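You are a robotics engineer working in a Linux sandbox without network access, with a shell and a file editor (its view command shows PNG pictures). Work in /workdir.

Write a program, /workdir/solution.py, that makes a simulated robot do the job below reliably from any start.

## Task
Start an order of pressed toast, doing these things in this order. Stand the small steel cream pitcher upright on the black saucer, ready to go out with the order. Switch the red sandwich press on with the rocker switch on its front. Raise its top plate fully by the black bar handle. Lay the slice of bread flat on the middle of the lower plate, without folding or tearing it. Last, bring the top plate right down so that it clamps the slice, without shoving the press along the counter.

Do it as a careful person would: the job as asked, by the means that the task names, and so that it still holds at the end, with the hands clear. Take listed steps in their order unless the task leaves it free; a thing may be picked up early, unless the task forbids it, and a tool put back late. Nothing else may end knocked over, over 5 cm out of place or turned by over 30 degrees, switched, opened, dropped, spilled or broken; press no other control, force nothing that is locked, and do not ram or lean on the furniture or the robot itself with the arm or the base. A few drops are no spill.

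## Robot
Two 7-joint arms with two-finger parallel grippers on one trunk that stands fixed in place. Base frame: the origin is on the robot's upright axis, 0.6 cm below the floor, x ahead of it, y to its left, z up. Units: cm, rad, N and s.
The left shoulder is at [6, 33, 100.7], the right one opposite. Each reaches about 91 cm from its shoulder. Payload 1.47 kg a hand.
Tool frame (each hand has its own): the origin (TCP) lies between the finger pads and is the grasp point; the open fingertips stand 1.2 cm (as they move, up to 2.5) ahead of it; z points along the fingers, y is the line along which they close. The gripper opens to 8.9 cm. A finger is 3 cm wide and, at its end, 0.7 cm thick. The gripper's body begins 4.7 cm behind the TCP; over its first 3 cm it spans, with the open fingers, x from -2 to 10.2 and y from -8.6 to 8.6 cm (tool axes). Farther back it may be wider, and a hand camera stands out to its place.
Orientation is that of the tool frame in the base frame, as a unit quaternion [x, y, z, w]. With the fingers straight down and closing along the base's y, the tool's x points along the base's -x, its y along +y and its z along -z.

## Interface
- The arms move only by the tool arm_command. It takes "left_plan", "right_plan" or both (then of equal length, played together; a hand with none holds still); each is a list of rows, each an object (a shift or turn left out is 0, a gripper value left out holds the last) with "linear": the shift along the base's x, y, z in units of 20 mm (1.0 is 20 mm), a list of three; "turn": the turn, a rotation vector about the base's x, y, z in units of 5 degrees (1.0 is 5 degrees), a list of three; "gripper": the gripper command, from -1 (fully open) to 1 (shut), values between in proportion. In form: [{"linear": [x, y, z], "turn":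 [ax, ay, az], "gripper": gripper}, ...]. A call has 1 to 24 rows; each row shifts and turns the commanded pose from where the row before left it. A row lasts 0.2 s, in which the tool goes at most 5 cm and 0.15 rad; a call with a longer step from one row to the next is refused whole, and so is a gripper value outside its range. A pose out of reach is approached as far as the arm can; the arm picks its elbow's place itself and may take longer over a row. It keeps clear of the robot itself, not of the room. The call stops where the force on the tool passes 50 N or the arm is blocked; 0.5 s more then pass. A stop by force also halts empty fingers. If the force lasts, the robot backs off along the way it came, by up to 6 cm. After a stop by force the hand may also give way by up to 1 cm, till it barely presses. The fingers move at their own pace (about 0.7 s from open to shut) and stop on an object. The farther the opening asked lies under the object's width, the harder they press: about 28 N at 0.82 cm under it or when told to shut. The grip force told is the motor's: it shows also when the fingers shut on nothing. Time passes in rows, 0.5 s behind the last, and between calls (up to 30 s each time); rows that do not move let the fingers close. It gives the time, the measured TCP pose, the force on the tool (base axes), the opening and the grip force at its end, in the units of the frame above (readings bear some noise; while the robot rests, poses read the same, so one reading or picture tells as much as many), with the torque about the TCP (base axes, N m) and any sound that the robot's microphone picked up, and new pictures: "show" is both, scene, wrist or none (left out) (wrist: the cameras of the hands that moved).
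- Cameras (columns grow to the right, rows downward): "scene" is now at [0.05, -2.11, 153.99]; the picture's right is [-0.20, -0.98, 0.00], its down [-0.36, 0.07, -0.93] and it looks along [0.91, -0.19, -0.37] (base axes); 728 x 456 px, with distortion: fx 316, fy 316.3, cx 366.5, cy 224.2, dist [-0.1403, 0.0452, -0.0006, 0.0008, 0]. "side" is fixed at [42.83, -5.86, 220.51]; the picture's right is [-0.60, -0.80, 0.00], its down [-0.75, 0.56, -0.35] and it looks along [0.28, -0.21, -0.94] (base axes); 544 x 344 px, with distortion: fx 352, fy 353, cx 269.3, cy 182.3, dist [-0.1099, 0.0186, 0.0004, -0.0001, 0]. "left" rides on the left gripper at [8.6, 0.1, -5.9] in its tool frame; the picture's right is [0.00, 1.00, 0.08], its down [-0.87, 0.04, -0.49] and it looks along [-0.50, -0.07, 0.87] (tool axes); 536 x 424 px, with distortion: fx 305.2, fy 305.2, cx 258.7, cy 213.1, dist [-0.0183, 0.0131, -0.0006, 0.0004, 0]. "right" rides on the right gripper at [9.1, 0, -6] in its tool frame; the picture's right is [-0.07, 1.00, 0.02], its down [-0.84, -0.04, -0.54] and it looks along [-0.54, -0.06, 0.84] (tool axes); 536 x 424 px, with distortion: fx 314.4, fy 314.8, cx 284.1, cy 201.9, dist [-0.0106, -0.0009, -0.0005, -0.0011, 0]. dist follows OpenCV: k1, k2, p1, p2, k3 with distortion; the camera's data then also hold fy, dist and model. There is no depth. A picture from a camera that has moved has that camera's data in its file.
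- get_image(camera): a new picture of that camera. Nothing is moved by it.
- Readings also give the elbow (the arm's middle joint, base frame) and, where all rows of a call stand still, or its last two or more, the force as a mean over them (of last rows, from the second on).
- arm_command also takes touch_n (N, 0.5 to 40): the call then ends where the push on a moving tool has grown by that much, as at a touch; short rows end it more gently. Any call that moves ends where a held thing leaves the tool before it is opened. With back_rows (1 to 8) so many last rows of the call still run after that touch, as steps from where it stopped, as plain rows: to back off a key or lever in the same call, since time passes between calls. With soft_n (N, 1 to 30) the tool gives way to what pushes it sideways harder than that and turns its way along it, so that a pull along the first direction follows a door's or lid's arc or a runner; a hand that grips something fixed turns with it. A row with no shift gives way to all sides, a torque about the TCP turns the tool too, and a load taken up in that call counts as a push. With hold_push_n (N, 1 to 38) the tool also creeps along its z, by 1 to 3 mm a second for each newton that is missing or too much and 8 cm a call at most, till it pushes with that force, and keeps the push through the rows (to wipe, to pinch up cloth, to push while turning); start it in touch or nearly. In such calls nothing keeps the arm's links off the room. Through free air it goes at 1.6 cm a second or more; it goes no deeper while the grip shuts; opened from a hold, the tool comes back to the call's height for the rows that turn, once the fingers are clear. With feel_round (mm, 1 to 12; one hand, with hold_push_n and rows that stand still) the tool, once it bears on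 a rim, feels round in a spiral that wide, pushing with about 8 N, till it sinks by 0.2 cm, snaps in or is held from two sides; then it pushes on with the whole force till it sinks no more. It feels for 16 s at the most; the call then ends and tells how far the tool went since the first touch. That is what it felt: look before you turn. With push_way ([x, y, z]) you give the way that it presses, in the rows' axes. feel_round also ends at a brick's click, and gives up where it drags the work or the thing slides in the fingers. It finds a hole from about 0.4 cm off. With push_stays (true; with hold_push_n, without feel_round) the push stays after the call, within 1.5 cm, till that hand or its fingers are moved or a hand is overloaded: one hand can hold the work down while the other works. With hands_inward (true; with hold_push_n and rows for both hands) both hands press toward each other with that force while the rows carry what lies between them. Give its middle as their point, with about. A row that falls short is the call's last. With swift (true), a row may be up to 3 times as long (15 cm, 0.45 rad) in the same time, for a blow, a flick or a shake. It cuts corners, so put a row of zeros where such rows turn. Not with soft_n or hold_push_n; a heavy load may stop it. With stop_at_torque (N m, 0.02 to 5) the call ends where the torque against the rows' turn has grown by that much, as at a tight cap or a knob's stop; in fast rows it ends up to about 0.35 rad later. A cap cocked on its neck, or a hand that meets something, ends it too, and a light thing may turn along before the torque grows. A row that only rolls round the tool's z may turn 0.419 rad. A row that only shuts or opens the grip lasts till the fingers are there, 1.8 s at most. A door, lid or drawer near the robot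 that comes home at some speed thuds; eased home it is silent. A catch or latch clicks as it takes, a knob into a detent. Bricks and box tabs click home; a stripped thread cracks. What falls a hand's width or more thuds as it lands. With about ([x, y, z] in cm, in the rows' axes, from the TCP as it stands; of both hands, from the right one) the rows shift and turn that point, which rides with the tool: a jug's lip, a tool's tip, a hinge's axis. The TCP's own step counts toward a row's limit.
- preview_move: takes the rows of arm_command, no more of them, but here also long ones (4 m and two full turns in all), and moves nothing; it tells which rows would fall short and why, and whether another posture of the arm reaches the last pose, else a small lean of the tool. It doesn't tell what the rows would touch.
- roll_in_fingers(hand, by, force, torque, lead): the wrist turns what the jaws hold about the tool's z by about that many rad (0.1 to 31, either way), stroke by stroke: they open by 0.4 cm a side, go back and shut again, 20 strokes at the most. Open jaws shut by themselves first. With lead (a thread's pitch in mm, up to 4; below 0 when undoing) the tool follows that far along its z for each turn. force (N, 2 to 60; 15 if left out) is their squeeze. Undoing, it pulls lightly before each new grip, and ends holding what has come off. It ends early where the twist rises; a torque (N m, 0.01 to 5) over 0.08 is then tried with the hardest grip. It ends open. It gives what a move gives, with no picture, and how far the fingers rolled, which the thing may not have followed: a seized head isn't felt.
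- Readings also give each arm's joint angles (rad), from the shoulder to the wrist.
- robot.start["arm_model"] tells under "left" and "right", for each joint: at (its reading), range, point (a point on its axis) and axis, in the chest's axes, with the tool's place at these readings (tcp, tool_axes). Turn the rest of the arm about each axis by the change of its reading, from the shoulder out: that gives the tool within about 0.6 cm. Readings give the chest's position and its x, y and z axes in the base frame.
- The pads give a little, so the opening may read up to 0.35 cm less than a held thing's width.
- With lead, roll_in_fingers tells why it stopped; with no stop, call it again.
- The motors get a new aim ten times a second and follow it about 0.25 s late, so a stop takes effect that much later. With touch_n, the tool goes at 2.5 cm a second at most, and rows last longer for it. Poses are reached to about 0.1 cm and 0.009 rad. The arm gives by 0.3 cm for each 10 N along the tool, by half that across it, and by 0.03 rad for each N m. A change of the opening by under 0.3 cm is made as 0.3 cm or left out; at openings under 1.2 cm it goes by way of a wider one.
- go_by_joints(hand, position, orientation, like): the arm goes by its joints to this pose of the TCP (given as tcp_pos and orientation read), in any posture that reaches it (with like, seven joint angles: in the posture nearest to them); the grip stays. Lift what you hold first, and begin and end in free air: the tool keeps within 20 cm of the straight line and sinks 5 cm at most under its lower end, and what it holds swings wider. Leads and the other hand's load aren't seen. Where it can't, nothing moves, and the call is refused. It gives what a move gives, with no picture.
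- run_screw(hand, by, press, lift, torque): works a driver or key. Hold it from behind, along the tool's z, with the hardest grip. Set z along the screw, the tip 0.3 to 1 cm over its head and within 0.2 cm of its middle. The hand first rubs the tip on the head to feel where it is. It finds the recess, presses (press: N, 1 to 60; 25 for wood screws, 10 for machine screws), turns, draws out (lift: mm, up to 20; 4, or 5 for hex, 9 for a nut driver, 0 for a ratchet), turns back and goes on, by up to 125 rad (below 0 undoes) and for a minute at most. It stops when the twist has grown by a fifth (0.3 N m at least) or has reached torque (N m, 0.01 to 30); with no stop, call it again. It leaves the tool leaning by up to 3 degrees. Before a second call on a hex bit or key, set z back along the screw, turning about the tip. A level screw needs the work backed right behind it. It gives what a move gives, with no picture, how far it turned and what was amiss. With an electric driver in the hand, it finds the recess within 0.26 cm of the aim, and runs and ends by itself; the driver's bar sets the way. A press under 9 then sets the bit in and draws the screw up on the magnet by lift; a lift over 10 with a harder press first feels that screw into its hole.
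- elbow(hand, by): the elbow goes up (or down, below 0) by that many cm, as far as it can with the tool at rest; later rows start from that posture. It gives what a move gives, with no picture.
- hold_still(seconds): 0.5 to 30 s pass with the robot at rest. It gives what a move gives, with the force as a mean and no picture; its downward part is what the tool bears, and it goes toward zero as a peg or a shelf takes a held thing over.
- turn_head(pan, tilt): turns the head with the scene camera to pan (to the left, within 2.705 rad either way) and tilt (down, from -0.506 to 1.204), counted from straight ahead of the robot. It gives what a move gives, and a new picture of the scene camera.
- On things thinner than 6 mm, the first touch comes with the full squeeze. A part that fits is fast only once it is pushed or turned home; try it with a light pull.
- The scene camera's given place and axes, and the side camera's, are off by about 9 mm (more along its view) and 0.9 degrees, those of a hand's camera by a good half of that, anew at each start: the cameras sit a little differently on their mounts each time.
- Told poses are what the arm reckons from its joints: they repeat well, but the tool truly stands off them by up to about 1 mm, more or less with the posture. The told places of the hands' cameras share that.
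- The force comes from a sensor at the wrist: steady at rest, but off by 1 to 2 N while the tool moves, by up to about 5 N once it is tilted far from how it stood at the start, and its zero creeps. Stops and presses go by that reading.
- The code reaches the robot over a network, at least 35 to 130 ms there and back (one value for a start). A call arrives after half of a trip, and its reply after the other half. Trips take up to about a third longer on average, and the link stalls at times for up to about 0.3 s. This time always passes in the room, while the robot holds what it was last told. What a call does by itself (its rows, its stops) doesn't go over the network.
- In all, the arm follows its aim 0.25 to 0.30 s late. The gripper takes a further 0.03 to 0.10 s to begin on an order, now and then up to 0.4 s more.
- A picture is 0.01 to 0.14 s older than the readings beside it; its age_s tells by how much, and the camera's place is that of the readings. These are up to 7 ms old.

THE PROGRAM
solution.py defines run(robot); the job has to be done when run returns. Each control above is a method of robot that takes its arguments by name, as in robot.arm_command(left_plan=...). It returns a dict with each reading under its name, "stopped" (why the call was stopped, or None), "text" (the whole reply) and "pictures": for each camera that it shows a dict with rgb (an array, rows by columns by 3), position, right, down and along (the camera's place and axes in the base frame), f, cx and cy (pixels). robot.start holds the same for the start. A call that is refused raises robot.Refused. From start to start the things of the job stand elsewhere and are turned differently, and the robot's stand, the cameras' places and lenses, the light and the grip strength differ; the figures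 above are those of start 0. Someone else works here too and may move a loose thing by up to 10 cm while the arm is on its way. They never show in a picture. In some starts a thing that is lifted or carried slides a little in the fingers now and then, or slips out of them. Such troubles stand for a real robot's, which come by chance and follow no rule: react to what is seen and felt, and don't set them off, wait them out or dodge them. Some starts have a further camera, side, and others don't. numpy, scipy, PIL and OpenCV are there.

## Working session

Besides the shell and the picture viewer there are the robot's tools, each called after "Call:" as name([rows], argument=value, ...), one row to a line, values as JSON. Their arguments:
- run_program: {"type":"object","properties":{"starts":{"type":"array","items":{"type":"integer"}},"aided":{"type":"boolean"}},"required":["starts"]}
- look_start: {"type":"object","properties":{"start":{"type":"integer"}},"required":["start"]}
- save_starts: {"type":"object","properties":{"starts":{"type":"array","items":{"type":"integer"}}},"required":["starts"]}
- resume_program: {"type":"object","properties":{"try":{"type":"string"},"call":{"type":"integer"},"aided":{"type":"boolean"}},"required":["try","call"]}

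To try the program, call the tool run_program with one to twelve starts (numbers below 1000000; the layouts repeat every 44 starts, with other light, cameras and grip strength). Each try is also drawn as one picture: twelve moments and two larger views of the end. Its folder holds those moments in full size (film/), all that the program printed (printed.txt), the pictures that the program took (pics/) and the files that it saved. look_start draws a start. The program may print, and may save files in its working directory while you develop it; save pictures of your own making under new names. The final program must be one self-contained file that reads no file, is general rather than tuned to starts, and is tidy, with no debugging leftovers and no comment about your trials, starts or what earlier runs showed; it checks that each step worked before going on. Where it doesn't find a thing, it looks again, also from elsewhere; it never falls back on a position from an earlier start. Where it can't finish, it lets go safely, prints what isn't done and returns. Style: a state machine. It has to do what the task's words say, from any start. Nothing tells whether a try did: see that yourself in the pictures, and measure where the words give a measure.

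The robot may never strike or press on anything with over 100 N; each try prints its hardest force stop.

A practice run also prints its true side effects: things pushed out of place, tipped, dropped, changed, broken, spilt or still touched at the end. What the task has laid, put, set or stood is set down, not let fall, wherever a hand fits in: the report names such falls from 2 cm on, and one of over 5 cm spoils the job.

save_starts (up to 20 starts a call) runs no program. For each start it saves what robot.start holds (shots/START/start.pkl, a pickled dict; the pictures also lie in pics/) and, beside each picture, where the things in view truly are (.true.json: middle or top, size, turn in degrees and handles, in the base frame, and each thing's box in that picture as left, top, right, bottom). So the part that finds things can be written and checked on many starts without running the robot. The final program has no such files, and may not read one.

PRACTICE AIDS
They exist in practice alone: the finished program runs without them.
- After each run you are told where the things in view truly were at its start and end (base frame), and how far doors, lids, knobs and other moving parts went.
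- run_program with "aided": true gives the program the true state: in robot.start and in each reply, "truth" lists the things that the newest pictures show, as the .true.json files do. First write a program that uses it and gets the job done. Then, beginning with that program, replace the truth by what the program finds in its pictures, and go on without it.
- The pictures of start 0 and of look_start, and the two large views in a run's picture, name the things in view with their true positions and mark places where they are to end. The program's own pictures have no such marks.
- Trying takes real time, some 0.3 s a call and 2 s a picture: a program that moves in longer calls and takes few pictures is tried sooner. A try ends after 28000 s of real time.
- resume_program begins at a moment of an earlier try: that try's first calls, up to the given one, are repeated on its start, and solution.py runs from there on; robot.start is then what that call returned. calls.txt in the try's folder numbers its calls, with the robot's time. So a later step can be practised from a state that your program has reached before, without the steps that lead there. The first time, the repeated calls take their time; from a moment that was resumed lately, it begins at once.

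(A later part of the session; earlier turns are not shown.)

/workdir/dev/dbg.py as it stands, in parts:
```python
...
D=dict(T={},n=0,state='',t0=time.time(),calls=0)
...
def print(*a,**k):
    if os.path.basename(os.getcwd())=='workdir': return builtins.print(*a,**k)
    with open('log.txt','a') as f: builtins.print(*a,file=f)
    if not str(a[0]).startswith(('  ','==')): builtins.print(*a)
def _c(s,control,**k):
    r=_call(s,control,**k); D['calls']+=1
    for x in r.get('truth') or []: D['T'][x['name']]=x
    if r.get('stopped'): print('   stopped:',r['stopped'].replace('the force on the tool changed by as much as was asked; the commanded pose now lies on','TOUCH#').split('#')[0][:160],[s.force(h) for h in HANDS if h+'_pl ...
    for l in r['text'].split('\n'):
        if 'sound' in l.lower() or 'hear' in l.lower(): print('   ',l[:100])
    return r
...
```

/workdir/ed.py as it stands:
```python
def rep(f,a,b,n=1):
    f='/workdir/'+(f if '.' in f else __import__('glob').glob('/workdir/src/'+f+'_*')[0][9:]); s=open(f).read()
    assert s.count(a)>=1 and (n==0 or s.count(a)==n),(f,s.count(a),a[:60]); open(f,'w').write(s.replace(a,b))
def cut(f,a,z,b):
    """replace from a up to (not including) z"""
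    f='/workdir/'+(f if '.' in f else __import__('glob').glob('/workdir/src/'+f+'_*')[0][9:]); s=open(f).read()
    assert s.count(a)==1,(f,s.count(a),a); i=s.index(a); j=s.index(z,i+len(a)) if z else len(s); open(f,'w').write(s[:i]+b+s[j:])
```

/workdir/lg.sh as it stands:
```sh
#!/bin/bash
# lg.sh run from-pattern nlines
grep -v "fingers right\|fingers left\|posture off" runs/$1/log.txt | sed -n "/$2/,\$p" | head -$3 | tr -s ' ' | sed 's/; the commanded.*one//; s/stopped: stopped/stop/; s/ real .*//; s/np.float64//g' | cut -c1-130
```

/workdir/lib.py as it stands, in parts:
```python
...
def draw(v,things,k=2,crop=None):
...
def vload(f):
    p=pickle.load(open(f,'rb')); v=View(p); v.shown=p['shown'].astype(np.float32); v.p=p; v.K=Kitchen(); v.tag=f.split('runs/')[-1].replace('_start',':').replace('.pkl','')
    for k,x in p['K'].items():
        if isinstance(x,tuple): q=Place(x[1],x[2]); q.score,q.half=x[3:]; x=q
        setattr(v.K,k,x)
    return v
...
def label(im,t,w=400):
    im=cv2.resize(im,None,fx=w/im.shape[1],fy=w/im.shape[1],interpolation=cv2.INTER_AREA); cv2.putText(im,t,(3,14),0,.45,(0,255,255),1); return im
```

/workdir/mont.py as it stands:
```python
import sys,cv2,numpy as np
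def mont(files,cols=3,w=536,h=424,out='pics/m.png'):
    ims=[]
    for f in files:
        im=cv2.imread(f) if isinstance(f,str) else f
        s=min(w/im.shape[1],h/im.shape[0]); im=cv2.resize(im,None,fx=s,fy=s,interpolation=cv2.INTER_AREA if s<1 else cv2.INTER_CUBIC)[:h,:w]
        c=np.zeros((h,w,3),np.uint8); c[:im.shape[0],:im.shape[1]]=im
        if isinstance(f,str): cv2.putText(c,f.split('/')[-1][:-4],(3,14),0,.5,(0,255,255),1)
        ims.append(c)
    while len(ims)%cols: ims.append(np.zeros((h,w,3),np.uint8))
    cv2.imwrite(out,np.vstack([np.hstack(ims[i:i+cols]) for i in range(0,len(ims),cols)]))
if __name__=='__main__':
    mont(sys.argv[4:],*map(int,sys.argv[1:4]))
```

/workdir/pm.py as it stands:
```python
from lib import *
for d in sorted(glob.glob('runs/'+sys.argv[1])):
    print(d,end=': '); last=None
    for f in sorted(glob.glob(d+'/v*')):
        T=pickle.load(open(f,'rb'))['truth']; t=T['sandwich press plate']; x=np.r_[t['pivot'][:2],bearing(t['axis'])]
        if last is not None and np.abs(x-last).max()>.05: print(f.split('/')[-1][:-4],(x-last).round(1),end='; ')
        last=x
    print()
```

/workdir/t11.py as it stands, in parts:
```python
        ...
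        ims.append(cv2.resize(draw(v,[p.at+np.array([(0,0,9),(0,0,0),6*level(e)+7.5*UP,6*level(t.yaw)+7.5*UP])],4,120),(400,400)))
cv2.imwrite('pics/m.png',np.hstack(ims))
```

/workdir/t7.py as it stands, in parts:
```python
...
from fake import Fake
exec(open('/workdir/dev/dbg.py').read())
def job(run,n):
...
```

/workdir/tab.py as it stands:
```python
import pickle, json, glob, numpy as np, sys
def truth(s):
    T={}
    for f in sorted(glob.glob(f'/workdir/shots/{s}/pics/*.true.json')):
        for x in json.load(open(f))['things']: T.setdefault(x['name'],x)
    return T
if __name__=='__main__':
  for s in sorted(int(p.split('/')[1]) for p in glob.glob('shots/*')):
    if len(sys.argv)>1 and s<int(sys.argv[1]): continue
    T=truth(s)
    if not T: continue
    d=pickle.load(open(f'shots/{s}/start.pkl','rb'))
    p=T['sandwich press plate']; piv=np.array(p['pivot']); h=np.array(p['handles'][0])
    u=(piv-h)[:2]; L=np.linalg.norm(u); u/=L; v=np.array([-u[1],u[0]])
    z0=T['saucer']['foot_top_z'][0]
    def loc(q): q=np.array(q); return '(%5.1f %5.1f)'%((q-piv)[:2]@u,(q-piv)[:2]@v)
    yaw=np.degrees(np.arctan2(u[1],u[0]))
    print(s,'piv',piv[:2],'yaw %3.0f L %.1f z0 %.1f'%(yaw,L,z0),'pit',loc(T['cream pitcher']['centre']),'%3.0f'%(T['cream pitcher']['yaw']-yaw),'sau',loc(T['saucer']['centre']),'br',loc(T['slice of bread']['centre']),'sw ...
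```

Call:
run_program(starts=[0,6,57,15,5,7,19,16], aided=true)

```text
start 0: the program ran to its end; ended at 341 s after 183 calls; force stops 0; side effects: bread is folded, crumpled or torn; picture: runs/022_start0/film.png
truly, at the start (base frame, cm): cream pitcher middle [82.3, -12.5, 96.5], turned 81.0 degrees; saucer middle [68.0, 5.8, 93.1], turned -33.0 degrees; sandwich press switch middle [62.8, -49.0, 94.8], turned to -7.0 degrees (shut -7.0, open 7.0); sandwich press plate middle [74.3, -38.0, 101.3], turned to -0.0 degrees (shut 0.0, open 100.0); slice of bread middle [68.5, -13.2, 92.7]; batter cup middle [68.0, 24.6, 97.5], turned -96.0 degrees
truly, at the end (base frame, cm): cream pitcher middle [68.5, 7.1, 97.4], turned 74.0 degrees; saucer middle [68.0, 5.8, 93.1], turned -33.0 degrees; sandwich press switch middle [61.5, -48.9, 94.8], turned to 7.0 degrees (shut -7.0, open 7.0); sandwich press plate middle [91.6, -38.1, 112.6], turned to 100.0 degrees (shut 0.0, open 100.0); slice of bread middle [71.9, -38.4, 98.5]; second sandwich press plate top [73.6, -38.0, 97.9], turned -90.0 degrees; oat ring knob middle [90.0, -69.9, 118.5], turned to 0.0 degrees (shut 0.0, open 300.0); sandwich press middle [75.3, -38.0, 95.4], turned -90.0 degrees; oatmeal box middle [102.9, -37.0, 156.7], turned -88.0 degrees; oatmeal box middle [102.6, -26.5, 156.7], turned -88.0 degrees; rice puffs box middle [102.2, -16.0, 156.7], turned -88.0 degrees; oat ring hopper lid middle [101.6, -69.5, 153.8], turned 92.0 degrees
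truly, parts that move: sandwich press switch turns from -7 (shut) to 7 (open) degrees: -7 at the start, -7 to 7 on the way, 7 at the end; sandwich press plate turns from 0 (shut) to 100 (open) degrees: -0 at the start, -0 to 100 on the way, 100 at the end; waffle baker switch turns from -24 (shut) to 24 (open) degrees: -24 at the start, -24 to -24 on the way, -24 at the end; sugar pourer lid turns from 0 (shut) to 100 (open) degrees: -0 at the start, -0 to -0 on the way, -0 at the end; sugar pourer lid turns from 0 (shut) to 100 (open) degrees: -0 at the start, -0 to -0 on the way, -0 at the end; sugar pourer lid turns from 0 (shut) to 100 (open) degrees: -0 at the start, -0 to -0 on the way, -0 at the end; sugar pourer lid turns from 0 (shut) to 100 (open) degrees: -0 at the start, -0 to -0 on the way, -0 at the end; oat ring knob turns from 0 (shut) to 300 (open) degrees: 0 at the start, 0 to 0 on the way, 0 at the end
lay_slice: the fingers missed the slice
lower_plate: the hand fell short
lower_plate: the hand fell short
lower_plate: the hand fell short

start 6: the program ran to its end; ended at 232 s after 124 calls; force stops 0; side effects: press was pushed out of place; picture: runs/022_start6/film.png
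truly, at the start (base frame, cm): cream pitcher middle [57.0, 18.0, 95.2], turned 91.0 degrees; saucer middle [45.0, 35.7, 91.8], turned -95.0 degrees; sandwich press switch middle [42.3, -20.5, 93.7], turned to -7.0 degrees (shut -7.0, open 7.0); sandwich press plate middle [52.5, -8.4, 100.1], turned to -0.0 degrees (shut 0.0, open 100.0); slice of bread middle [39.3, 16.9, 91.4]; sugar pourer middle [29.1, -55.3, 140.9], turned -150.0 degrees; sugar pourer middle [20.2, -55.8, 140.9], turned -169.0 degrees; grape bin lid middle [24.2, -63.5, 117.2], turned to -0.0 degrees (shut 0.0, open 85.0); oat ring knob middle [64.8, -30.7, 117.2], turned to 0.0 degrees (shut 0.0, open 300.0); soup kettle lid middle [75.8, 29.2, 123.2], turned -54.0 degrees; sugar pourer lid middle [29.1, -55.2, 147.0], turned to -0.0 degrees (shut 0.0, open 100.0); bowl middle [49.4, -38.1, 93.1], turned -138.0 degrees; soup kettle heat dial middle [61.7, 18.9, 95.9], turned to 210.0 degrees (shut 210.0, open 0.0); sugar pourer middle [11.7, -56.5, 140.9], turned 149.0 degrees; berry bin lid middle [13.0, -64.3, 117.2], turned to -0.0 degrees (shut 0.0, open 85.0); corn flake knob middle [66.2, -50.7, 117.2], turned to 0.0 degrees (shut 0.0, open 300.0)
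truly, at the end (base frame, cm): cream pitcher middle [45.0, 37.2, 96.1], turned 91.0 degrees; saucer middle [45.0, 35.7, 91.8], turned -95.0 degrees; sandwich press switch middle [24.2, 12.4, 94.0], turned to 7.0 degrees (shut -7.0, open 7.0); sandwich press plate middle [54.5, 9.6, 114.4], turned to 100.0 degrees (shut 0.0, open 100.0); slice of bread middle [39.1, 16.7, 91.4]; second sandwich press plate top [38.1, 18.7, 100.5], turned -104.0 degrees; oatmeal box middle [76.5, 2.7, 156.0], turned -86.0 degrees; oatmeal box middle [75.7, 13.2, 156.0], turned -86.0 degrees; rice puffs box middle [75.0, 23.6, 156.0], turned -86.0 degrees; rice puffs box middle [74.2, 34.1, 156.0], turned -86.0 degrees; oat ring hopper lid middle [76.3, -29.9, 152.5], turned 94.0 degrees
truly, parts that move: sandwich press switch turns from -7 (shut) to 7 (open) degrees: -7 at the start, -7 to 7 on the way, 7 at the end; sandwich press plate turns from 0 (shut) to 100 (open) degrees: -0 at the start, -0 to 100 on the way, 100 at the end; grape bin lid turns from 0 (shut) to 85 (open) degrees: -0 at the start, -0 to -0 on the way, -0 at the end; oat ring knob turns from 0 (shut) to 300 (open) degrees: 0 at the start, 0 to 0 on the way, 0 at the end; sugar pourer lid turns from 0 (shut) to 100 (open) degrees: -0 at the start, -0 to -0 on the way, -0 at the end; soup kettle heat dial turns from 210 (shut) to 0 (open) degrees: 210 at the start, 210 to 210 on the way, 210 at the end; berry bin lid turns from 0 (shut) to 85 (open) degrees: -0 at the start, -0 to -0 on the way, -0 at the end; corn flake knob turns from 0 (shut) to 300 (open) degrees: 0 at the start, 0 to 0 on the way, 0 at the end
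raise_plate: the fingers do not hold what they should
raise_plate: the fingers do not hold what they should
check_raised: stopped (right hand): the arm was blocked (hand on something outside); the commanded pose is now the measured one
check_raised: the top plate is neither up nor down

start 57: the program ran to its end; ended at 290 s after 154 calls; force stops 0; side effects: press was pushed out of place; picture: runs/022_start57/film.png
truly, at the start (base frame, cm): cream pitcher middle [79.7, 12.3, 95.3], turned 87.0 degrees; saucer middle [62.4, 34.1, 91.9], turned -132.0 degrees; sandwich press switch middle [55.3, -19.8, 93.6], turned to -7.0 degrees (shut -7.0, open 7.0); sandwich press plate middle [68.9, -11.7, 100.1], turned to -0.0 degrees (shut 0.0, open 100.0); slice of bread middle [57.4, 13.1, 91.4]; sugar pourer middle [32.9, -60.0, 141.5], turned -176.0 degrees; sugar pourer middle [24.4, -59.6, 141.5], turned 142.0 degrees; sugar pourer middle [41.8, -60.6, 141.5], turned -157.0 degrees; grape bin lid middle [35.9, -68.1, 117.3], turned to -0.0 degrees (shut 0.0, open 85.0); berry bin lid middle [24.7, -67.5, 117.3], turned to -0.0 degrees (shut 0.0, open 85.0); sugar pourer middle [15.3, -59.2, 141.5], turned 171.0 degrees; sugar pourer lid middle [32.9, -59.9, 148.3], turned to -0.0 degrees (shut 0.0, open 100.0); sugar pourer lid middle [24.4, -59.6, 148.3], turned to -0.0 degrees (shut 0.0, open 100.0); sugar pourer lid middle [41.8, -60.6, 148.3], turned to -0.0 degrees (shut 0.0, open 100.0); orange bin lid middle [13.5, -66.9, 117.3], turned to -0.0 degrees (shut 0.0, open 85.0); sugar pourer middle [6.9, -58.6, 141.5], turned 173.0 degrees
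truly, at the end (base frame, cm): cream pitcher middle [67.0, 31.9, 96.2], turned 86.0 degrees; saucer middle [66.8, 30.1, 91.9], turned -132.0 degrees; sandwich press switch middle [41.3, -5.5, 93.5], turned to 7.0 degrees (shut -7.0, open 7.0); sandwich press plate middle [57.2, -5.4, 100.5], turned to 1.7 degrees (shut 0.0, open 100.0); slice of bread middle [56.5, -5.7, 97.3]; second sandwich press plate top [57.5, -5.8, 96.6], turned -133.0 degrees; sandwich press middle [58.8, -7.0, 94.1], turned -133.0 degrees
truly, parts that move: sandwich press switch turns from -7 (shut) to 7 (open) degrees: -7 at the start, -7 to 7 on the way, 7 at the end; sandwich press plate turns from 0 (shut) to 100 (open) degrees: -0 at the start, -0 to 96.1 on the way, 1.7 at the end; grape bin lid turns from 0 (shut) to 85 (open) degrees: -0 at the start, -0 to -0 on the way, -0 at the end; berry bin lid turns from 0 (shut) to 85 (open) degrees: -0 at the start, -0 to -0 on the way, -0 at the end; sugar pourer lid turns from 0 (shut) to 100 (open) degrees: -0 at the start, -0 to -0 on the way, -0 at the end; sugar pourer lid turns from 0 (shut) to 100 (open) degrees: -0 at the start, -0 to -0 on the way, -0 at the end; sugar pourer lid turns from 0 (shut) to 100 (open) degrees: -0 at the start, -0 to -0 on the way, -0 at the end; orange bin lid turns from 0 (shut) to 85 (open) degrees: -0 at the start, -0 to -0 on the way, -0 at the end
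lower_plate: the fingers do not hold what they should
check_lowered: stopped (right hand): the held thing left the tool; the commanded pose is now the measured one
check_lowered: stopped (right hand): the held thing left the tool; the commanded pose is now the measured one
Done: the pitcher is on the saucer, and the press is on and shut on the slice.

start 15: the program ran to its end; ended at 241 s after 126 calls; force stops 0; side effects: none; picture: runs/022_start15/film.png
truly, at the start (base frame, cm): cream pitcher middle [59.3, -47.7, 94.9], turned 49.0 degrees; saucer middle [61.3, -28.9, 91.5], turned -50.0 degrees; sandwich press switch middle [22.5, -63.6, 93.2], turned to -7.0 degrees (shut -7.0, open 7.0); sandwich press plate middle [38.1, -60.7, 99.7], turned to -0.0 degrees (shut 0.0, open 100.0); slice of bread middle [51.1, -39.0, 91.1]
truly, at the end (base frame, cm): cream pitcher middle [62.5, -27.9, 95.8], turned 49.0 degrees; saucer middle [61.3, -28.9, 91.5], turned -50.0 degrees; sandwich press switch middle [22.5, -63.6, 93.2], turned to 7.0 degrees (shut -7.0, open 7.0); sandwich press plate middle [38.1, -60.7, 100.2], turned to 1.8 degrees (shut 0.0, open 100.0); slice of bread middle [37.9, -60.6, 96.9]; sandwich press middle [40.0, -62.0, 93.8], turned -124.0 degrees
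truly, parts that move: sandwich press switch turns from -7 (shut) to 7 (open) degrees: -7 at the start, -7 to 7 on the way, 7 at the end; sandwich press plate turns from 0 (shut) to 100 (open) degrees: -0 at the start, -0 to 100 on the way, 1.8 at the end; oat ring knob turns from 0 (shut) to 300 (open) degrees: 0 at the start, 0 to 0 on the way, 0 at the end; soup drawer slides from 0 (shut) to 340 (open) mm: 0 at the start, 0 to 0 on the way, 0 at the end; soup kettle heat dial turns from 210 (shut) to 0 (open) degrees: 210 at the start, 210 to 210 on the way, 210 at the end; cereal drawer slides from 0 (shut) to 340 (open) mm: 0 at the start, 0 to 0 on the way, 0 at the end; grape bin lid turns from 0 (shut) to 85 (open) degrees: -0 at the start, -0 to -0 on the way, -0 at the end; corn flake knob turns from 0 (shut) to 300 (open) degrees: 0 at the start, 0 to 0 on the way, 0 at the end
Done: the pitcher is on the saucer, and the press is on and shut on the slice.

start 5: the program ran to its end; ended at 257 s after 142 calls; force stops 0; side effects: none; picture: runs/022_start5/film.png
truly, at the start (base frame, cm): cream pitcher middle [67.7, -39.3, 95.4], turned 65.0 degrees; saucer middle [71.9, -14.1, 92.0], turned -139.0 degrees; sandwich press plate middle [45.5, -54.1, 100.2], turned to -0.0 degrees (shut 0.0, open 100.0); slice of bread middle [53.7, -26.0, 91.6]
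truly, at the end (base frame, cm): cream pitcher middle [72.9, -12.5, 96.3], turned 66.0 degrees; saucer middle [71.9, -14.1, 92.0], turned -139.0 degrees; sandwich press switch middle [29.8, -56.6, 93.7], turned to 7.0 degrees (shut -7.0, open 7.0); sandwich press plate middle [45.5, -54.2, 100.7], turned to 1.8 degrees (shut 0.0, open 100.0); slice of bread middle [45.3, -54.1, 97.4]
truly, parts that move: sandwich press plate turns from 0 (shut) to 100 (open) degrees: -0 at the start, -0 to 100 on the way, 1.8 at the end; sandwich press switch turns from -7 (shut) to 7 (open) degrees: -7 at the start, -7 to 7 on the way, 7 at the end; soup kettle heat dial turns from 210 (shut) to 0 (open) degrees: 210 at the start, 210 to 210 on the way, 210 at the end; soup drawer slides from 0 (shut) to 340 (open) mm: 62.9 at the start, 62.9 to 62.9 on the way, 62.9 at the end; waffle drawer slides from 0 (shut) to 340 (open) mm: 0 at the start, 0 to 0 on the way, 0 at the end; oat ring knob turns from 0 (shut) to 300 (open) degrees: 0 at the start, 0 to 0 on the way, 0 at the end; corn flake knob turns from 0 (shut) to 300 (open) degrees: 0 at the start, 0 to 0 on the way, 0 at the end; cereal drawer slides from 0 (shut) to 340 (open) mm: 0 at the start, 0 to 0 on the way, 0 at the end
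Done: the pitcher is on the saucer, and the press is on and shut on the slice.

start 7: the program ran to its end; ended at 306 s after 163 calls; force stops 0; side effects: none; picture: runs/022_start7/film.png
truly, at the start (base frame, cm): cream pitcher middle [73.3, 15.1, 96.7], turned 74.0 degrees; saucer middle [56.0, 35.9, 93.3], turned -176.0 degrees; sandwich press switch middle [52.4, -24.0, 95.0], turned to -7.0 degrees (shut -7.0, open 7.0); sandwich press plate middle [61.5, -11.1, 101.5], turned to -0.0 degrees (shut 0.0, open 100.0); slice of bread middle [52.8, 16.7, 92.9]; sugar pourer middle [32.9, -55.8, 142.9], turned -159.0 degrees; sugar pourer middle [24.0, -54.8, 142.9], turned -178.0 degrees; grape bin lid middle [26.7, -63.3, 120.8], turned to 15.6 degrees (shut 0.0, open 85.0); grape jelly portion middle [26.9, -61.6, 112.2], turned -2.0 degrees; berry jam portion middle [17.9, -60.5, 112.2], turned 149.0 degrees; sugar pourer middle [15.5, -54.1, 142.9], turned 140.0 degrees; berry bin lid middle [15.5, -62.2, 120.3], turned to 11.6 degrees (shut 0.0, open 85.0); bowl middle [52.9, -42.4, 94.6], turned 104.0 degrees; sugar pourer middle [6.4, -53.3, 142.9], turned 169.0 degrees; oat ring knob middle [72.0, -37.2, 118.8], turned to 0.0 degrees (shut 0.0, open 300.0); orange bin lid middle [4.4, -61.0, 118.8], turned to -0.0 degrees (shut 0.0, open 85.0)
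truly, at the end (base frame, cm): cream pitcher middle [56.2, 37.0, 97.6], turned 74.0 degrees; saucer middle [56.0, 35.8, 93.3], turned -176.0 degrees; sandwich press switch middle [52.4, -24.0, 95.0], turned to 7.0 degrees (shut -7.0, open 7.0); sandwich press plate middle [61.6, -11.1, 102.0], turned to 2.0 degrees (shut 0.0, open 100.0); slice of bread middle [61.3, -11.1, 98.8]; second sandwich press plate top [62.2, -11.0, 98.1], turned -79.0 degrees; oat ring knob middle [72.0, -37.2, 118.8], turned to 0.0 degrees (shut 0.0, open 300.0); sugar pourer middle [32.9, -55.8, 142.9], turned -159.0 degrees; corn flake knob middle [70.2, -57.1, 118.8], turned to 0.0 degrees (shut 0.0, open 300.0); oat ring hopper lid middle [83.6, -38.2, 154.0], turned 85.0 degrees; sugar pourer middle [24.0, -54.8, 142.9], turned -178.0 degrees; corn flake hopper lid middle [81.8, -58.2, 154.0], turned 85.0 degrees; grape bin lid middle [26.7, -63.3, 120.8], turned to 15.6 degrees (shut 0.0, open 85.0); sugar pourer middle [15.5, -54.1, 142.9], turned 140.0 degrees; bowl middle [52.9, -42.4, 94.6], turned 104.0 degrees
truly, parts that move: sandwich press switch turns from -7 (shut) to 7 (open) degrees: -7 at the start, -7 to 7 on the way, 7 at the end; sandwich press plate turns from 0 (shut) to 100 (open) degrees: -0 at the start, -0 to 100 on the way, 2 at the end; grape bin lid turns from 0 (shut) to 85 (open) degrees: 15.6 at the start, 15.6 to 15.6 on the way, 15.6 at the end; berry bin lid turns from 0 (shut) to 85 (open) degrees: 11.6 at the start, 11.6 to 11.6 on the way, 11.6 at the end; oat ring knob turns from 0 (shut) to 300 (open) degrees: 0 at the start, 0 to 0 on the way, 0 at the end; orange bin lid turns from 0 (shut) to 85 (open) degrees: -0 at the start, -0 to -0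 on the way, -0 at the end; corn flake knob turns from 0 (shut) to 300 (open) degrees: 0 at the start, 0 to 0 on the way, 0 at the end; soup drawer slides from 0 (shut) to 340 (open) mm: 67.6 at the start, 67.6 to 67.6 on the way, 67.6 at the end
Done: the pitcher is on the saucer, and the press is on and shut on the slice.

start 19: the program ran to its end; ended at 225 s after 117 calls; force stops 0; side effects: none; picture: runs/022_start19/film.png
truly, at the start (base frame, cm): cream pitcher middle [64.9, 39.5, 96.9], turned 112.0 degrees; saucer middle [40.0, 39.8, 93.5], turned -58.0 degrees; sandwich press switch middle [75.1, 1.3, 95.2], turned to -7.0 degrees (shut -7.0, open 7.0); sandwich press plate middle [75.1, 17.2, 101.7], turned to -0.0 degrees (shut 0.0, open 100.0); slice of bread middle [51.8, 28.6, 93.0]; batter cup middle [35.6, 66.0, 97.9], turned -54.0 degrees
truly, at the end (base frame, cm): cream pitcher middle [39.6, 41.6, 97.8], turned 107.0 degrees; saucer middle [40.0, 39.8, 93.5], turned -58.0 degrees; sandwich press switch middle [75.1, 1.3, 95.1], turned to 7.0 degrees (shut -7.0, open 7.0); sandwich press plate middle [75.2, 17.2, 102.1], turned to 1.6 degrees (shut 0.0, open 100.0); slice of bread middle [74.5, 17.1, 98.9]; second sandwich press plate top [75.5, 17.6, 98.2], turned -44.0 degrees; whipped butter portion middle [69.6, -76.3, 112.3], turned -142.0 degrees; pure honey portion middle [61.1, -83.7, 112.3], turned -142.0 degrees; butter bin lid middle [70.6, -77.4, 119.8], turned to 6.8 degrees (shut 0.0, open 85.0); orange bin lid middle [79.0, -70.0, 118.9], turned to -0.0 degrees (shut 0.0, open 85.0); honey bin lid middle [62.1, -84.8, 118.9], turned to -0.0 degrees (shut 0.0, open 85.0); whipped butter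 portion middle [73.2, -80.5, 112.3], turned -135.0 degrees; orange marmalade portion middle [81.7, -73.1, 112.3], turned -137.0 degrees; pure honey portion middle [64.7, -87.8, 112.3], turned -143.0 degrees; berry bin lid middle [87.5, -62.7, 118.9], turned to -0.0 degrees (shut 0.0, open 85.0); sugar pourer middle [68.4, -68.6, 142.4], turned -143.0 degrees
truly, parts that move: sandwich press switch turns from -7 (shut) to 7 (open) degrees: -7 at the start, -7 to 7 on the way, 7 at the end; sandwich press plate turns from 0 (shut) to 100 (open) degrees: -0 at the start, -0 to 100 on the way, 1.6 at the end; butter bin lid turns from 0 (shut) to 85 (open) degrees: 6.8 at the start, 6.8 to 6.8 on the way, 6.8 at the end; orange bin lid turns from 0 (shut) to 85 (open) degrees: -0 at the start, -0 to -0 on the way, -0 at the end; honey bin lid turns from 0 (shut) to 85 (open) degrees: -0 at the start, -0 to -0 on the way, -0 at the end; berry bin lid turns from 0 (shut) to 85 (open) degrees: -0 at the start, -0 to -0 on the way, -0 at the end; soup drawer slides from 0 (shut) to 340 (open) mm: 61 at the start, 61 to 61 on the way, 61 at the end; soup kettle heat dial turns from 210 (shut) to 0 (open) degrees: 210 at the start, 210 to 210 on the way, 210 at the end
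Done: the pitcher is on the saucer, and the press is on and shut on the slice.

start 16: the program ran to its end; ended at 325 s after 171 calls; force stops 0; side effects: none; picture: runs/022_start16/film.png
truly, at the start (base frame, cm): cream pitcher middle [78.1, 15.0, 96.7], turned 87.0 degrees; saucer middle [62.7, 33.1, 93.3], turned 48.0 degrees; sandwich press switch middle [63.2, -25.0, 95.0], turned to -7.0 degrees (shut -7.0, open 7.0); sandwich press plate middle [70.6, -11.0, 101.5], turned to -0.0 degrees (shut 0.0, open 100.0); slice of bread middle [64.6, 14.5, 92.9]; batter cup middle [57.6, 50.6, 97.7], turned -80.0 degrees; sugar pourer middle [34.5, -64.9, 142.3], turned 151.0 degrees; sugar pourer middle [43.0, -63.8, 142.3], turned -166.0 degrees; sugar pourer middle [25.4, -65.9, 142.3], turned -179.0 degrees; berry jam portion middle [38.0, -70.7, 112.1], turned 174.0 degrees; sugar pourer middle [51.8, -63.0, 142.3], turned -148.0 degrees; berry bin lid middle [36.1, -72.6, 118.7], turned to -0.0 degrees (shut 0.0, open 85.0); sugar pourer lid middle [34.5, -64.8, 148.3], turned to -0.0 degrees (shut 0.0, open 100.0); grape jelly portion middle [47.1, -69.9, 112.1], turned -170.0 degrees; sugar pourer lid middle [42.9, -63.7, 148.3], turned to -0.0 degrees (shut 0.0, open 100.0); grape bin lid middle [47.3, -71.6, 120.8], turned to 16.1 degrees (shut 0.0, open 85.0)
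truly, at the end (base frame, cm): cream pitcher middle [62.8, 34.6, 97.6], turned 85.0 degrees; saucer middle [62.7, 33.1, 93.3], turned 48.0 degrees; sandwich press switch middle [62.9, -25.1, 94.9], turned to 7.0 degrees (shut -7.0, open 7.0); sandwich press plate middle [70.3, -11.1, 102.0], turned to 1.9 degrees (shut 0.0, open 100.0); slice of bread middle [69.9, -10.9, 98.7]; bran flakes box middle [90.8, 49.1, 157.4], turned -83.0 degrees
truly, parts that move: sandwich press switch turns from -7 (shut) to 7 (open) degrees: -7 at the start, -7 to 7 on the way, 7 at the end; sandwich press plate turns from 0 (shut) to 100 (open) degrees: -0 at the start, -0 to 100 on the way, 1.9 at the end; berry bin lid turns from 0 (shut) to 85 (open) degrees: -0 at the start, -0 to -0 on the way, -0 at the end; sugar pourer lid turns from 0 (shut) to 100 (open) degrees: -0 at the start, -0 to -0 on the way, -0 at the end; sugar pourer lid turns from 0 (shut) to 100 (open) degrees: -0 at the start, -0 to -0 on the way, -0 at the end; grape bin lid turns from 0 (shut) to 85 (open) degrees: 16.1 at the start, 16.1 to 16.1 on the way, 16.1 at the end; oat ring knob turns from 0 (shut) to 300 (open) degrees: 0 at the start, 0 to 0 on the way, 0 at the end; soup drawer slides from 0 (shut) to 340 (open) mm: 0 at the start, 0 to 0 on the way, 0 at the end
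move_pitcher: the fingers met something on the way to the pitcher
check_raised: the arm has no clear way back
centre_slice: the slice is not where it was
Done: the pitcher is on the saucer, and the press is on and shut on the slice.
```

```bash
cd /workdir && export OMP_NUM_THREADS=1 OPENBLAS_NUM_THREADS=1; python pm.py '022*'; for s in 6 57; do echo S$s; ./lg.sh 022_start$s check_raised 200 | awk '/== (check_slice|slide|lay)/{p=0} /== (check_raised|lower|check_low|raise|turn)/{p=1} p' | grep -v "chose.*\[(0, 70\|stop in row.*TOUCH"; done
```

```text
runs/022_start0: v11_switch_on_right [0.1 0.  0. ]; v14_check_raised_scene [-1.3  0.   0. ]; 
runs/022_start15: 
runs/022_start16: v16_check_raised_scene [-0.3 -0.1  0. ]; 
runs/022_start19: 
runs/022_start5: 
runs/022_start57: v14_check_raised_scene [0.2 0.1 0.7]; v16_check_raised_scene [0.1 0.  0.6]; v18_check_raised_scene [0.1 0.1 0.6]; v27_check_lowered_scene [-15.7  -0.2 -31.9]; 
runs/022_start6: v14_check_raised_scene [1.7 2.  7.6]; v16_check_raised_scene [1.  1.  4.7]; v18_check_raised_scene [ -2.   -3.  -10.6]; v20_check_raised_scene [-16.2  22.  -21.5]; 
runs/022_start7: 
S6
== check_raised call 54 t 97.6
 plate 0.56 0.42 [0.56]
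 found press <[66.58 -6.57 90.71] 6.2> 0.71 err [ 0.08 0.43 -0.04] 0.5
 headroom -1.6 overreach -16.3
== turn_press call 62 t 107.8
 chose right 1.67 [(-20, 60, 75)] [-0.17 -1. 0.47 2.56 0.2 1.04 1.69]
 turned 7.75 [-5.27 -3.15 1.4 ]
== check_raised call 68 t 123.5
 plate 0.60 0.39 [0.6]
 found press <[68.25 -4.53 90.71] 13.8> 0.68 err [ 0.05 0.47 -0.04] 0.4
 headroom -0.5 overreach -14.0
== turn_press call 74 t 131.6
 chose right 1.64 [(-20, 60, 75)] [-0.16 -0.85 0.38 2.53 0.18 0.91 1.52]
 turned 4.75 [-5.03 -2.88 0.8 ]
== check_raised call 80 t 146.1
 plate 0.63 0.40 [0.63]
 found press <[69.23 -3.58 90.71] 18.7> 0.64 err [ 0.03 0.42 -0.04] 0.5
 headroom -0.4 overreach -14.2
== raise_plate call 86 t 153.7
 chose right 3.72 (0, 20, 25, -90, -15, 0.5) [ 0.48 -1.06 0.44 3.04 -1.26 0.45 0.19]
 arc 0.0 60.0 61.1 [-2.61 2.26 -3.7 ] [0. 0. 0.]
 arc 60.0 0.0 0.7 [-4.87 0.59 -3.9 ] [0. 0. 0.]
raise_plate: the fingers do not hold what they should
== check_raised call 100 t 188.0
 plate 0.55 0.41 [0.55]
 found press <[67.34 -6.64 90.71] 7.8> 0.69 err [ 0.14 0.36 -0.04] 0.3
 headroom -1.8 overreach -15.4
== raise_plate call 106 t 195.7
 chose right 3.49 (0, 20, 25, -90, -15, 0.5) [ 0.23 -1.22 1.08 2.91 -0.29 0.57 -0.18]
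 arc 0.0 60.0 59.1 [-1.75 -0.27 -0.7 ] [0. 0. 0.]
 stop in row 9 (right hand): the held thing left the tool [array([-0.1, -0.4, -1.1])]
raise_plate: the fingers do not hold what they should
== check_raised call 118 t 222.6
 stop (right hand): the arm was blocked (hand on something outside) []
check_raised: stopped (right hand): the arm was blocked (hand on something outside)
== check_raised call 119 t 224.4
 plate 0.10 0.32 [0.1]
 plate 0.07 0.25 [0.07]
 plate 0.09 0.33 [0.09]
 plate 0.08 0.30 [0.08]
check_raised: the top plate is neither up nor down
S57
== check_raised call 57 t 104.2
 plate 0.55 0.47 [0.55]
 found press <[ 82.64 -14.94 90.74] -13.4> 0.74 err [ 0.04 0.06 -0.01] 0.0
 headroom 0.2 overreach -5.6
== turn_press call 64 t 113.3
 chose right 1.56 [(-20, 55, -105)] [-0.51 -0.57 0.85 2.24 -0.07 0.91 -0.88]
 turned 1.0 [-14.24 -2.37 3.6 ]
== check_raised call 70 t 127.7
 plate 0.55 0.39 [0.55]
 found press <[ 82.8 -14.86 90.74] -12.8> 0.74 err [ 0. 0.04 -0.01] -0.2
 headroom 0.4 overreach -5.4
== turn_press call 75 t 133.2
 chose right 1.56 [(-20, 55, -105)] [-0.5 -0.56 0.83 2.24 -0.09 0.9 -0.88]
 turned 0.75 [-13.11 -1.44 2.5 ]
== check_raised call 81 t 147.3
 plate 0.54 0.38 [0.54]
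 found press <[ 82.94 -14.82 90.74] -12.3> 0.73 err [ 0.04 0.08 -0.01] -0.0
 headroom 0.4 overreach -5.2
== raise_plate call 86 t 152.8
 chose right 3.53 (0, 20, 10, -90, 15, 0.5) [ 0.85 -0.35 -0.13 2.61 -1.96 0.69 0.78]
 arc 0.0 60.0 59.3 [-1.03 0.49 -2.2 ] [0. 0. 0.]
 arc 60.0 92.0 90.6 [0.25 1.69 3.4 ] [-0.16 0.08 0.26]
 arc 92.0 98.0 96.1 [-2.04 2.32 5. ] [0. 0. 0.]
== check_raised call 100 t 184.1
 plate 0.26 0.91 [0.25 0.32]
 found press <[ 83.09 -14.81 90.74] -11.8> 0.94 err [ 0.09 -0.01 -0.01] -0.2
 headroom 0.5 overreach -4.9
== lower_plate call 137 t 259.4
 chose right 3.86 (0, 20, 10, -90, 15, 0.5) [ 0.67 0.56 -0.63 1.28 0.22 -0. -1.42]
 arc 100.0 92.0 87.6 [ 1.03 0.93 -5.4 ] [0. 0. 0.]
 stop in row 13 (right hand): the held thing left the tool [array([-0.5, -0.4, -4.9])]
lower_plate: the fingers do not hold what they should
== check_lowered call 149 t 283.4
 stop (right hand): the held thing left the tool []
check_lowered: stopped (right hand): the held thing left the tool
== check_lowered call 151 t 286.9
 stop (right hand): the held thing left the tool []
check_lowered: stopped (right hand): the held thing left the tool
== check_lowered call 152 t 288.1
 heard: thud
 plate 0.36 0.45 [0.36]
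Done: the pitcher is on the saucer, and the press is on and shut on the slice.
```

```bash
cd /workdir && ./lg.sh 022_start0 check_raised 200 | grep -v "chose.*\[(-*[0-9]*, [5678]0)\]\|stop in row.*TOUCH\| plate 0"; echo; ./lg.sh 022_start16 move_pitcher 200 | grep -v "chose.*\[(-*[0-9]*, [5678]0)\]\|found press\| plate 0\|lamp\|click\|pushed\|found saucer"
```

```text
== check_raised call 54 t 98.8
 found press <[ 88.48 -38.23 92.08] -0.1> 0.75 err [ 0.08 -0.13 0.03] 0.3
 headroom 6.7 overreach 1.4
== draw_press call 63 t 114.6
 chose right 2.12 (0, 20, 40, -90, 0, 0.5) [ 0.04 -0.26 -0.31 2.88 -0.34 -0.72 -1.48]
 drawn 1.4000000000000004 [11.7 0.4 -5. ]
== check_raised call 71 t 133.3
 found press <[ 87.12 -38.25 92.08] -0.1> 0.73 err [ 0.02 -0.15 0.03] 0.3
 headroom 6.8 overreach 0.1
== raise_plate call 79 t 145.0
 chose right 4.75 (0, 20, 0, -90, 0, 0.5) [-0.84 -0.31 0.43 2.89 -0.64 -0.81 -1.13]
 arc 0.0 60.0 59.0 [-1.1 1.2 -3.1] [0. 0. 0.]
 arc 60.0 92.0 90.3 [ 0.2 -1.2 4.4] [-0.17 -0.04 0.34]
 arc 92.0 95.84099079838626 94.0 [ 1.2 -1.4 7.5] [0. 0. 0.]
== check_raised call 93 t 175.8
 found press <[ 87.17 -38.29 92.08] -0.1> 0.92 err [ 0.07 -0.19 0.03] 0.5
 headroom 6.7 overreach 0.1
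== check_slice call 101 t 187.7
 found slice <[ 68.54 -13.18 92.08] -6.0> 1.00 [5.71 5.38] err [ 0.04 0.02 -0. ] 1.8
== slide_to_edge call 103 t 190.2
 chose right 2.6 [(<[ 59.83 -13.72 92.08] 3.5>, (3.507234866792971), 75)] [ 0.31 0.35 0.08 1.36 -0.16 1.2 0.52]
 found slice <[ 68.55 -13.27 92.08] -7.0> 1.00 [5.73 5.35] err [ 0.05 -0.07 -0. ] 0.8
 slid [0. 0.3 0.7]
 found slice <[ 60. -13.76 92.08] 3.0> 1.00 [5.7 5.44] err [ 0.1 -0.16 -0. ] 0.9
== lay_slice call 111 t 211.2
 chose right 1.47 [(0, 30, -90, 15)] [-0.49 -0.52 0.95 2.64 0.12 -0.07 -1.17]
 found slice <[ 59.74 -13.46 92.08] 4.0> 0.97 [5.82 5.35] err [-0.16 0.14 -0. ] 1.9
 stop in row 1 (right hand): the held thing left the tool [array([-0.6, 0.1, 0. ])]
 shut w 1.08 g 0.1 F [-0.6 0.1 0. ] (array([0.09, 1.39, 4.76]), array([ 2.58, 47.89, 0.82]))
lay_slice: the fingers missed the slice
== check_slice call 123 t 228.9
 found slice <[ 60.06 -13.79 92.08] 3.0> 1.00 [5.6 5.47] err [ 0.16 -0.19 -0. ] 0.0
== lay_slice call 126 t 232.6
 chose right 1.42 [(0, 30, -90, 15)] [-0.49 -0.52 0.95 2.64 0.12 -0.07 -1.17]
 found slice <[ 60.04 -13.57 92.08] 3.0> 0.96 [5.62 5.3 ] err [ 0.14 0.03 -0. ] 0.0
 shut w 0.76 g 1.8 F [-0.2 0.1 -0.1] (array([0.18, 1.18, 4.2 ]), array([ 1.99, 47.93, 0.92]))
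 up w 0.76 g 1.4 F [-0.5 0. -0.3] (array([ 0.18, -0.48, 4.69]), array([ 4.29, 47.89, 8.52]))
 heard: rip
== check_slice call 141 t 263.0
 found press <[ 87.21 -38.25 92.08] -0.0> 0.83 err [ 0.11 -0.15 0.03] 0.5
 found slice <[ 72.08 -38.57 97.98] 15.0> 1.00 [5.63 5.53] err [ 0.18 -0.17 0.1 ] 0.4
== lower_plate call 145 t 267.9
 refused it found no way there; nothing moved
 refused it found no way there; nothing moved
 refused it found no way there; nothing moved
 refused it found no way there; nothing moved
 chose right 7.55 (0, 20, -2, 90, 12, 2.3) [ 0.47 0.69 -0.81 1.3 0.05 -0.28 2.01]
lower_plate: the hand fell short
== check_lowered call 151 t 283.7
 found press <[ 87.13 -38.36 92.08] -0.1> 0.92 err [ 0.03 -0.26 0.03] 0.5
== lower_plate call 159 t 293.9
 chose right 7.39 (0, 20, -2, -90, 6, 2.3) [-0.61 0.7 0.84 1.3 -0.11 -0.27 -1.96]
lower_plate: the hand fell short
== check_lowered call 165 t 310.8
 found press <[ 87.17 -38.34 92.08] -0.0> 0.93 err [ 0.07 -0.24 0.03] 0.5
== lower_plate call 173 t 322.9
 chose right 7.42 (0, 20, -2, -90, 6, 2.3) [-0.61 0.71 0.84 1.3 -0.12 -0.27 -1.96]
lower_plate: the hand fell short

== move_pitcher call 19 t 39.6
 chose left 9.04 [(-36, 44, 8.2)] [-0.3 0.4 0.6 1.7 0.08 0.34 -0.41]
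 found pitcher <[78.11 12.88 92.13] 87.0> 0.56 err [ 0.09 -0.57 -0.07] 0.0
 stop in row 13 (left hand): TOUCH [array([ 1.3, -0.3, 0.5])]
move_pitcher: the fingers met something on the way to the pitcher
== check_pitcher call 27 t 55.2
 found pitcher <[78.35 13.17 92.13] 90.0> 0.55 err [ 0.31 -0.38 -0.07] 2.0
== move_pitcher call 30 t 58.9
 chose left 8.61 [(-36, 44, 8.2)] [-0.28 0.41 0.59 1.69 0.07 0.34 -0.4 ]
 found pitcher <[78.15 13.27 92.13] 90.0> 0.62 err [ 0.11 -0.28 -0.07] 2.0
 stop in row 16 (left hand): TOUCH [array([-0.5, 0.8, -3.6])]
 sunk -0.42
== check_pitcher call 41 t 81.7
 found pitcher <[62.92 32.77 93.03] 87.0> 0.56 err [ 0.26 -0.29 -0.07] 2.0
== switch_on call 44 t 85.1
 chose right 2.97 [(30, 20, -45)] [-0.94 0.46 0.48 2.17 -1.7 -0.99 -0.17]
 stop in row 11 (right hand): TOUCH [array([-0.8, -0.6, -0.1])]
 stop in row 10 (right hand): TOUCH [array([-0.8, -0.2, 0. ])]
== check_raised call 67 t 125.2
 refused it found no way there; nothing moved
check_raised: the arm has no clear way back
== check_raised call 67 t 125.2
 headroom 4.6 overreach 0.3
== draw_press call 74 t 136.4
 chose right 2.13 (0, 20, 40, 90, 0, 0.5) [ 0.25 -0.28 0.09 2.91 0.01 -0.71 1.59]
 drawn 0.4 [13.1 4.9 0.4]
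== check_raised call 83 t 154.5
 headroom 4.6 overreach -0.0
== raise_plate call 89 t 163.3
 chose right 5.26 (0, 20, 0, -90, 0, 1.4) [ 0.33 -0.29 0.02 2.92 0.03 -0.71 -1.58]
 arc 0.0 60.0 58.2 [ 1.17 -2.18 -6.5 ] [0. 0. 0.]
 arc 60.0 92.0 89.3 [ 0.41 -1.3 4.5 ] [-0.2 -0.09 0.37]
 arc 92.0 96.01261283263648 93.2 [ 0.98 -0.54 8.6 ] [0. 0. 0.]
== check_raised call 103 t 197.3
 headroom 4.6 overreach 0.0
== check_slice call 108 t 205.2
 found slice <[64.81 14.54 92.13] 18.0> 1.00 [5.74 5.43] err [ 0.21 0.04 -0.15] 1.5
== slide_to_edge call 110 t 208.4
 chose left 2.14 [(<[52.41 13.2 92.13] 6.1>, (-173.85877960376905), 90)] [-0.04 0.71 0.71 0.84 -0.45 1.71 -2.35]
 found slice <[64.38 14.44 92.13] 17.0> 0.99 [5.71 5.47] err [-0.22 -0.06 -0.15] 0.5
 slid [1.1 0.4 1.5]
 found slice <[52.63 13.22 92.13] 6.0> 1.00 [5.72 5.43] err [-0.27 -0.08 -0.05] -1.2
== lay_slice call 120 t 237.1
 chose right 1.55 [(0, 25, -90, 0)] [ 0.85 0.09 0.22 2.02 -1.23 0.81 0.2 ]
 found slice <[52.55 13.42 92.13] 6.0> 0.93 [5.66 5.17] err [-0.35 0.12 -0.05] -1.2
 shut w 0.84 g 3.3 F [-0.4 0.1 0.2] (array([0.15, 1.32, 4.93]), array([ 2.74, 42.51, 0.97]))
 up w 0.29 g 11.7 F [-0.1 0.2 0. ] (array([ 0.08, -0.75, 5.18]), array([ 4.34, 42.44, 7.97]))
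== check_slice call 138 t 273.4
 found slice <[65.24 -9.59 98.03] 20.0> 0.73 [5.32 5. ] err [-4.66 1.31 -0.05] 2.1
== centre_slice call 141 t 278.0
 chose right 0.86 [(<[ 70.36 -11.06 98.03] 20.0>, (6.141220396230961), 75)] [-0.04 0.29 0.59 1.33 -0.27 1.33 0.43]
 found slice <[ 67.3 -11.85 98.03] 16.0> 0.81 [5.87 5.4 ] err [-2.6 -0.95 -0.05] -1.9
centre_slice: the slice is not where it was
== check_slice call 144 t 281.6
 found slice <[ 70.13 -11.01 98.03] 19.0> 1.00 [5.76 5.47] err [ 0.23 -0.11 -0.05] 1.1
== lower_plate call 147 t 285.3
 refused it found no way there; nothing moved
 refused it found no way there; nothing moved
 refused it found no way there; nothing moved
 refused it found no way there; nothing moved
 chose left 10.43 (6.5, 20, -2, 90, 24, 2.3) [ 0.95 0.73 -1.07 1.12 -1.15 -0.05 0.19]
 arc 100.0 92.0 92.4 [2.56 0.72 4. ] [0. 0. 0.]
 arc 92.0 60.0 61.6 [-0.34 2.75 -2.2 ] [-0.03 -0.01 0.46]
 arc 60.0 1.3 1.9 [ 0.41 1.23 -1. ] [0. 0. 0.]
== check_lowered call 162 t 319.4
Done: the pitcher is on the saucer, and the press is on and shut on the slice.
```

```bash
cd /workdir && sed -n 126,152p runs/022_start0/calls.txt | tr '\n' ';'; python - <<'E'
from ed import *
rep('dev/dbg.py',"print('   ',l[:100])","print('   ',l[:100],D['calls'])")
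from lib import *
ims=[]
for f in sorted(glob.glob('runs/022_start0/v2[1-8]*'))+sorted(glob.glob('runs/022_start16/v2[5-8]*')):
    v=vload(f); ims.append(label(draw(v,[],1),v.tag,320))
cv2.imwrite('pics/m.png',np.vstack([np.hstack(ims[:6]),np.hstack(ims[6:12])]))
E
```

```text
126 232.7 s get_image;127 237.4 s arm_command;128 239.8 s go_by_joints;129 239.8 s get_image;130 242.0 s arm_command;131 244.4 s arm_command;132 245.6 s arm_command;133 246.3 s arm_command;134 246.4 s get_image;135 249.5 s arm_command;136 249.6 s get_image;137 253.9 s arm_command;138 258.3 s arm_command;139 259.6 s arm_command;140 261.4 s arm_command;141 263.0 s arm_command;142 265.2 s go_by_joints;143 266.7 s go_by_joints;144 267.9 s arm_command;145 267.9 s get_image;146 271.9 s arm_command;147 274.5 s go_by_joints;148 279.0 s go_by_joints;149 281.2 s arm_command;150 282.0 s arm_command;151 283.7 s arm_command;152 285.4 s go_by_joints;Traceback (most recent call last):
  File "<stdin>", line 7, in <module>
    return _nx.concatenate(arrs, 1, dtype=dtype, casting=casting)
           ~~~~~~~~~~~~~~~^^^^^^^^^^^^^^^^^^^^^^^^^^^^^^^^^^^^^^^
ValueError: all the input array dimensions except for the concatenation axis must match exactly, but along dimension 0, the array at index 0 has size 253 and the array at index 1 has size 200
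```

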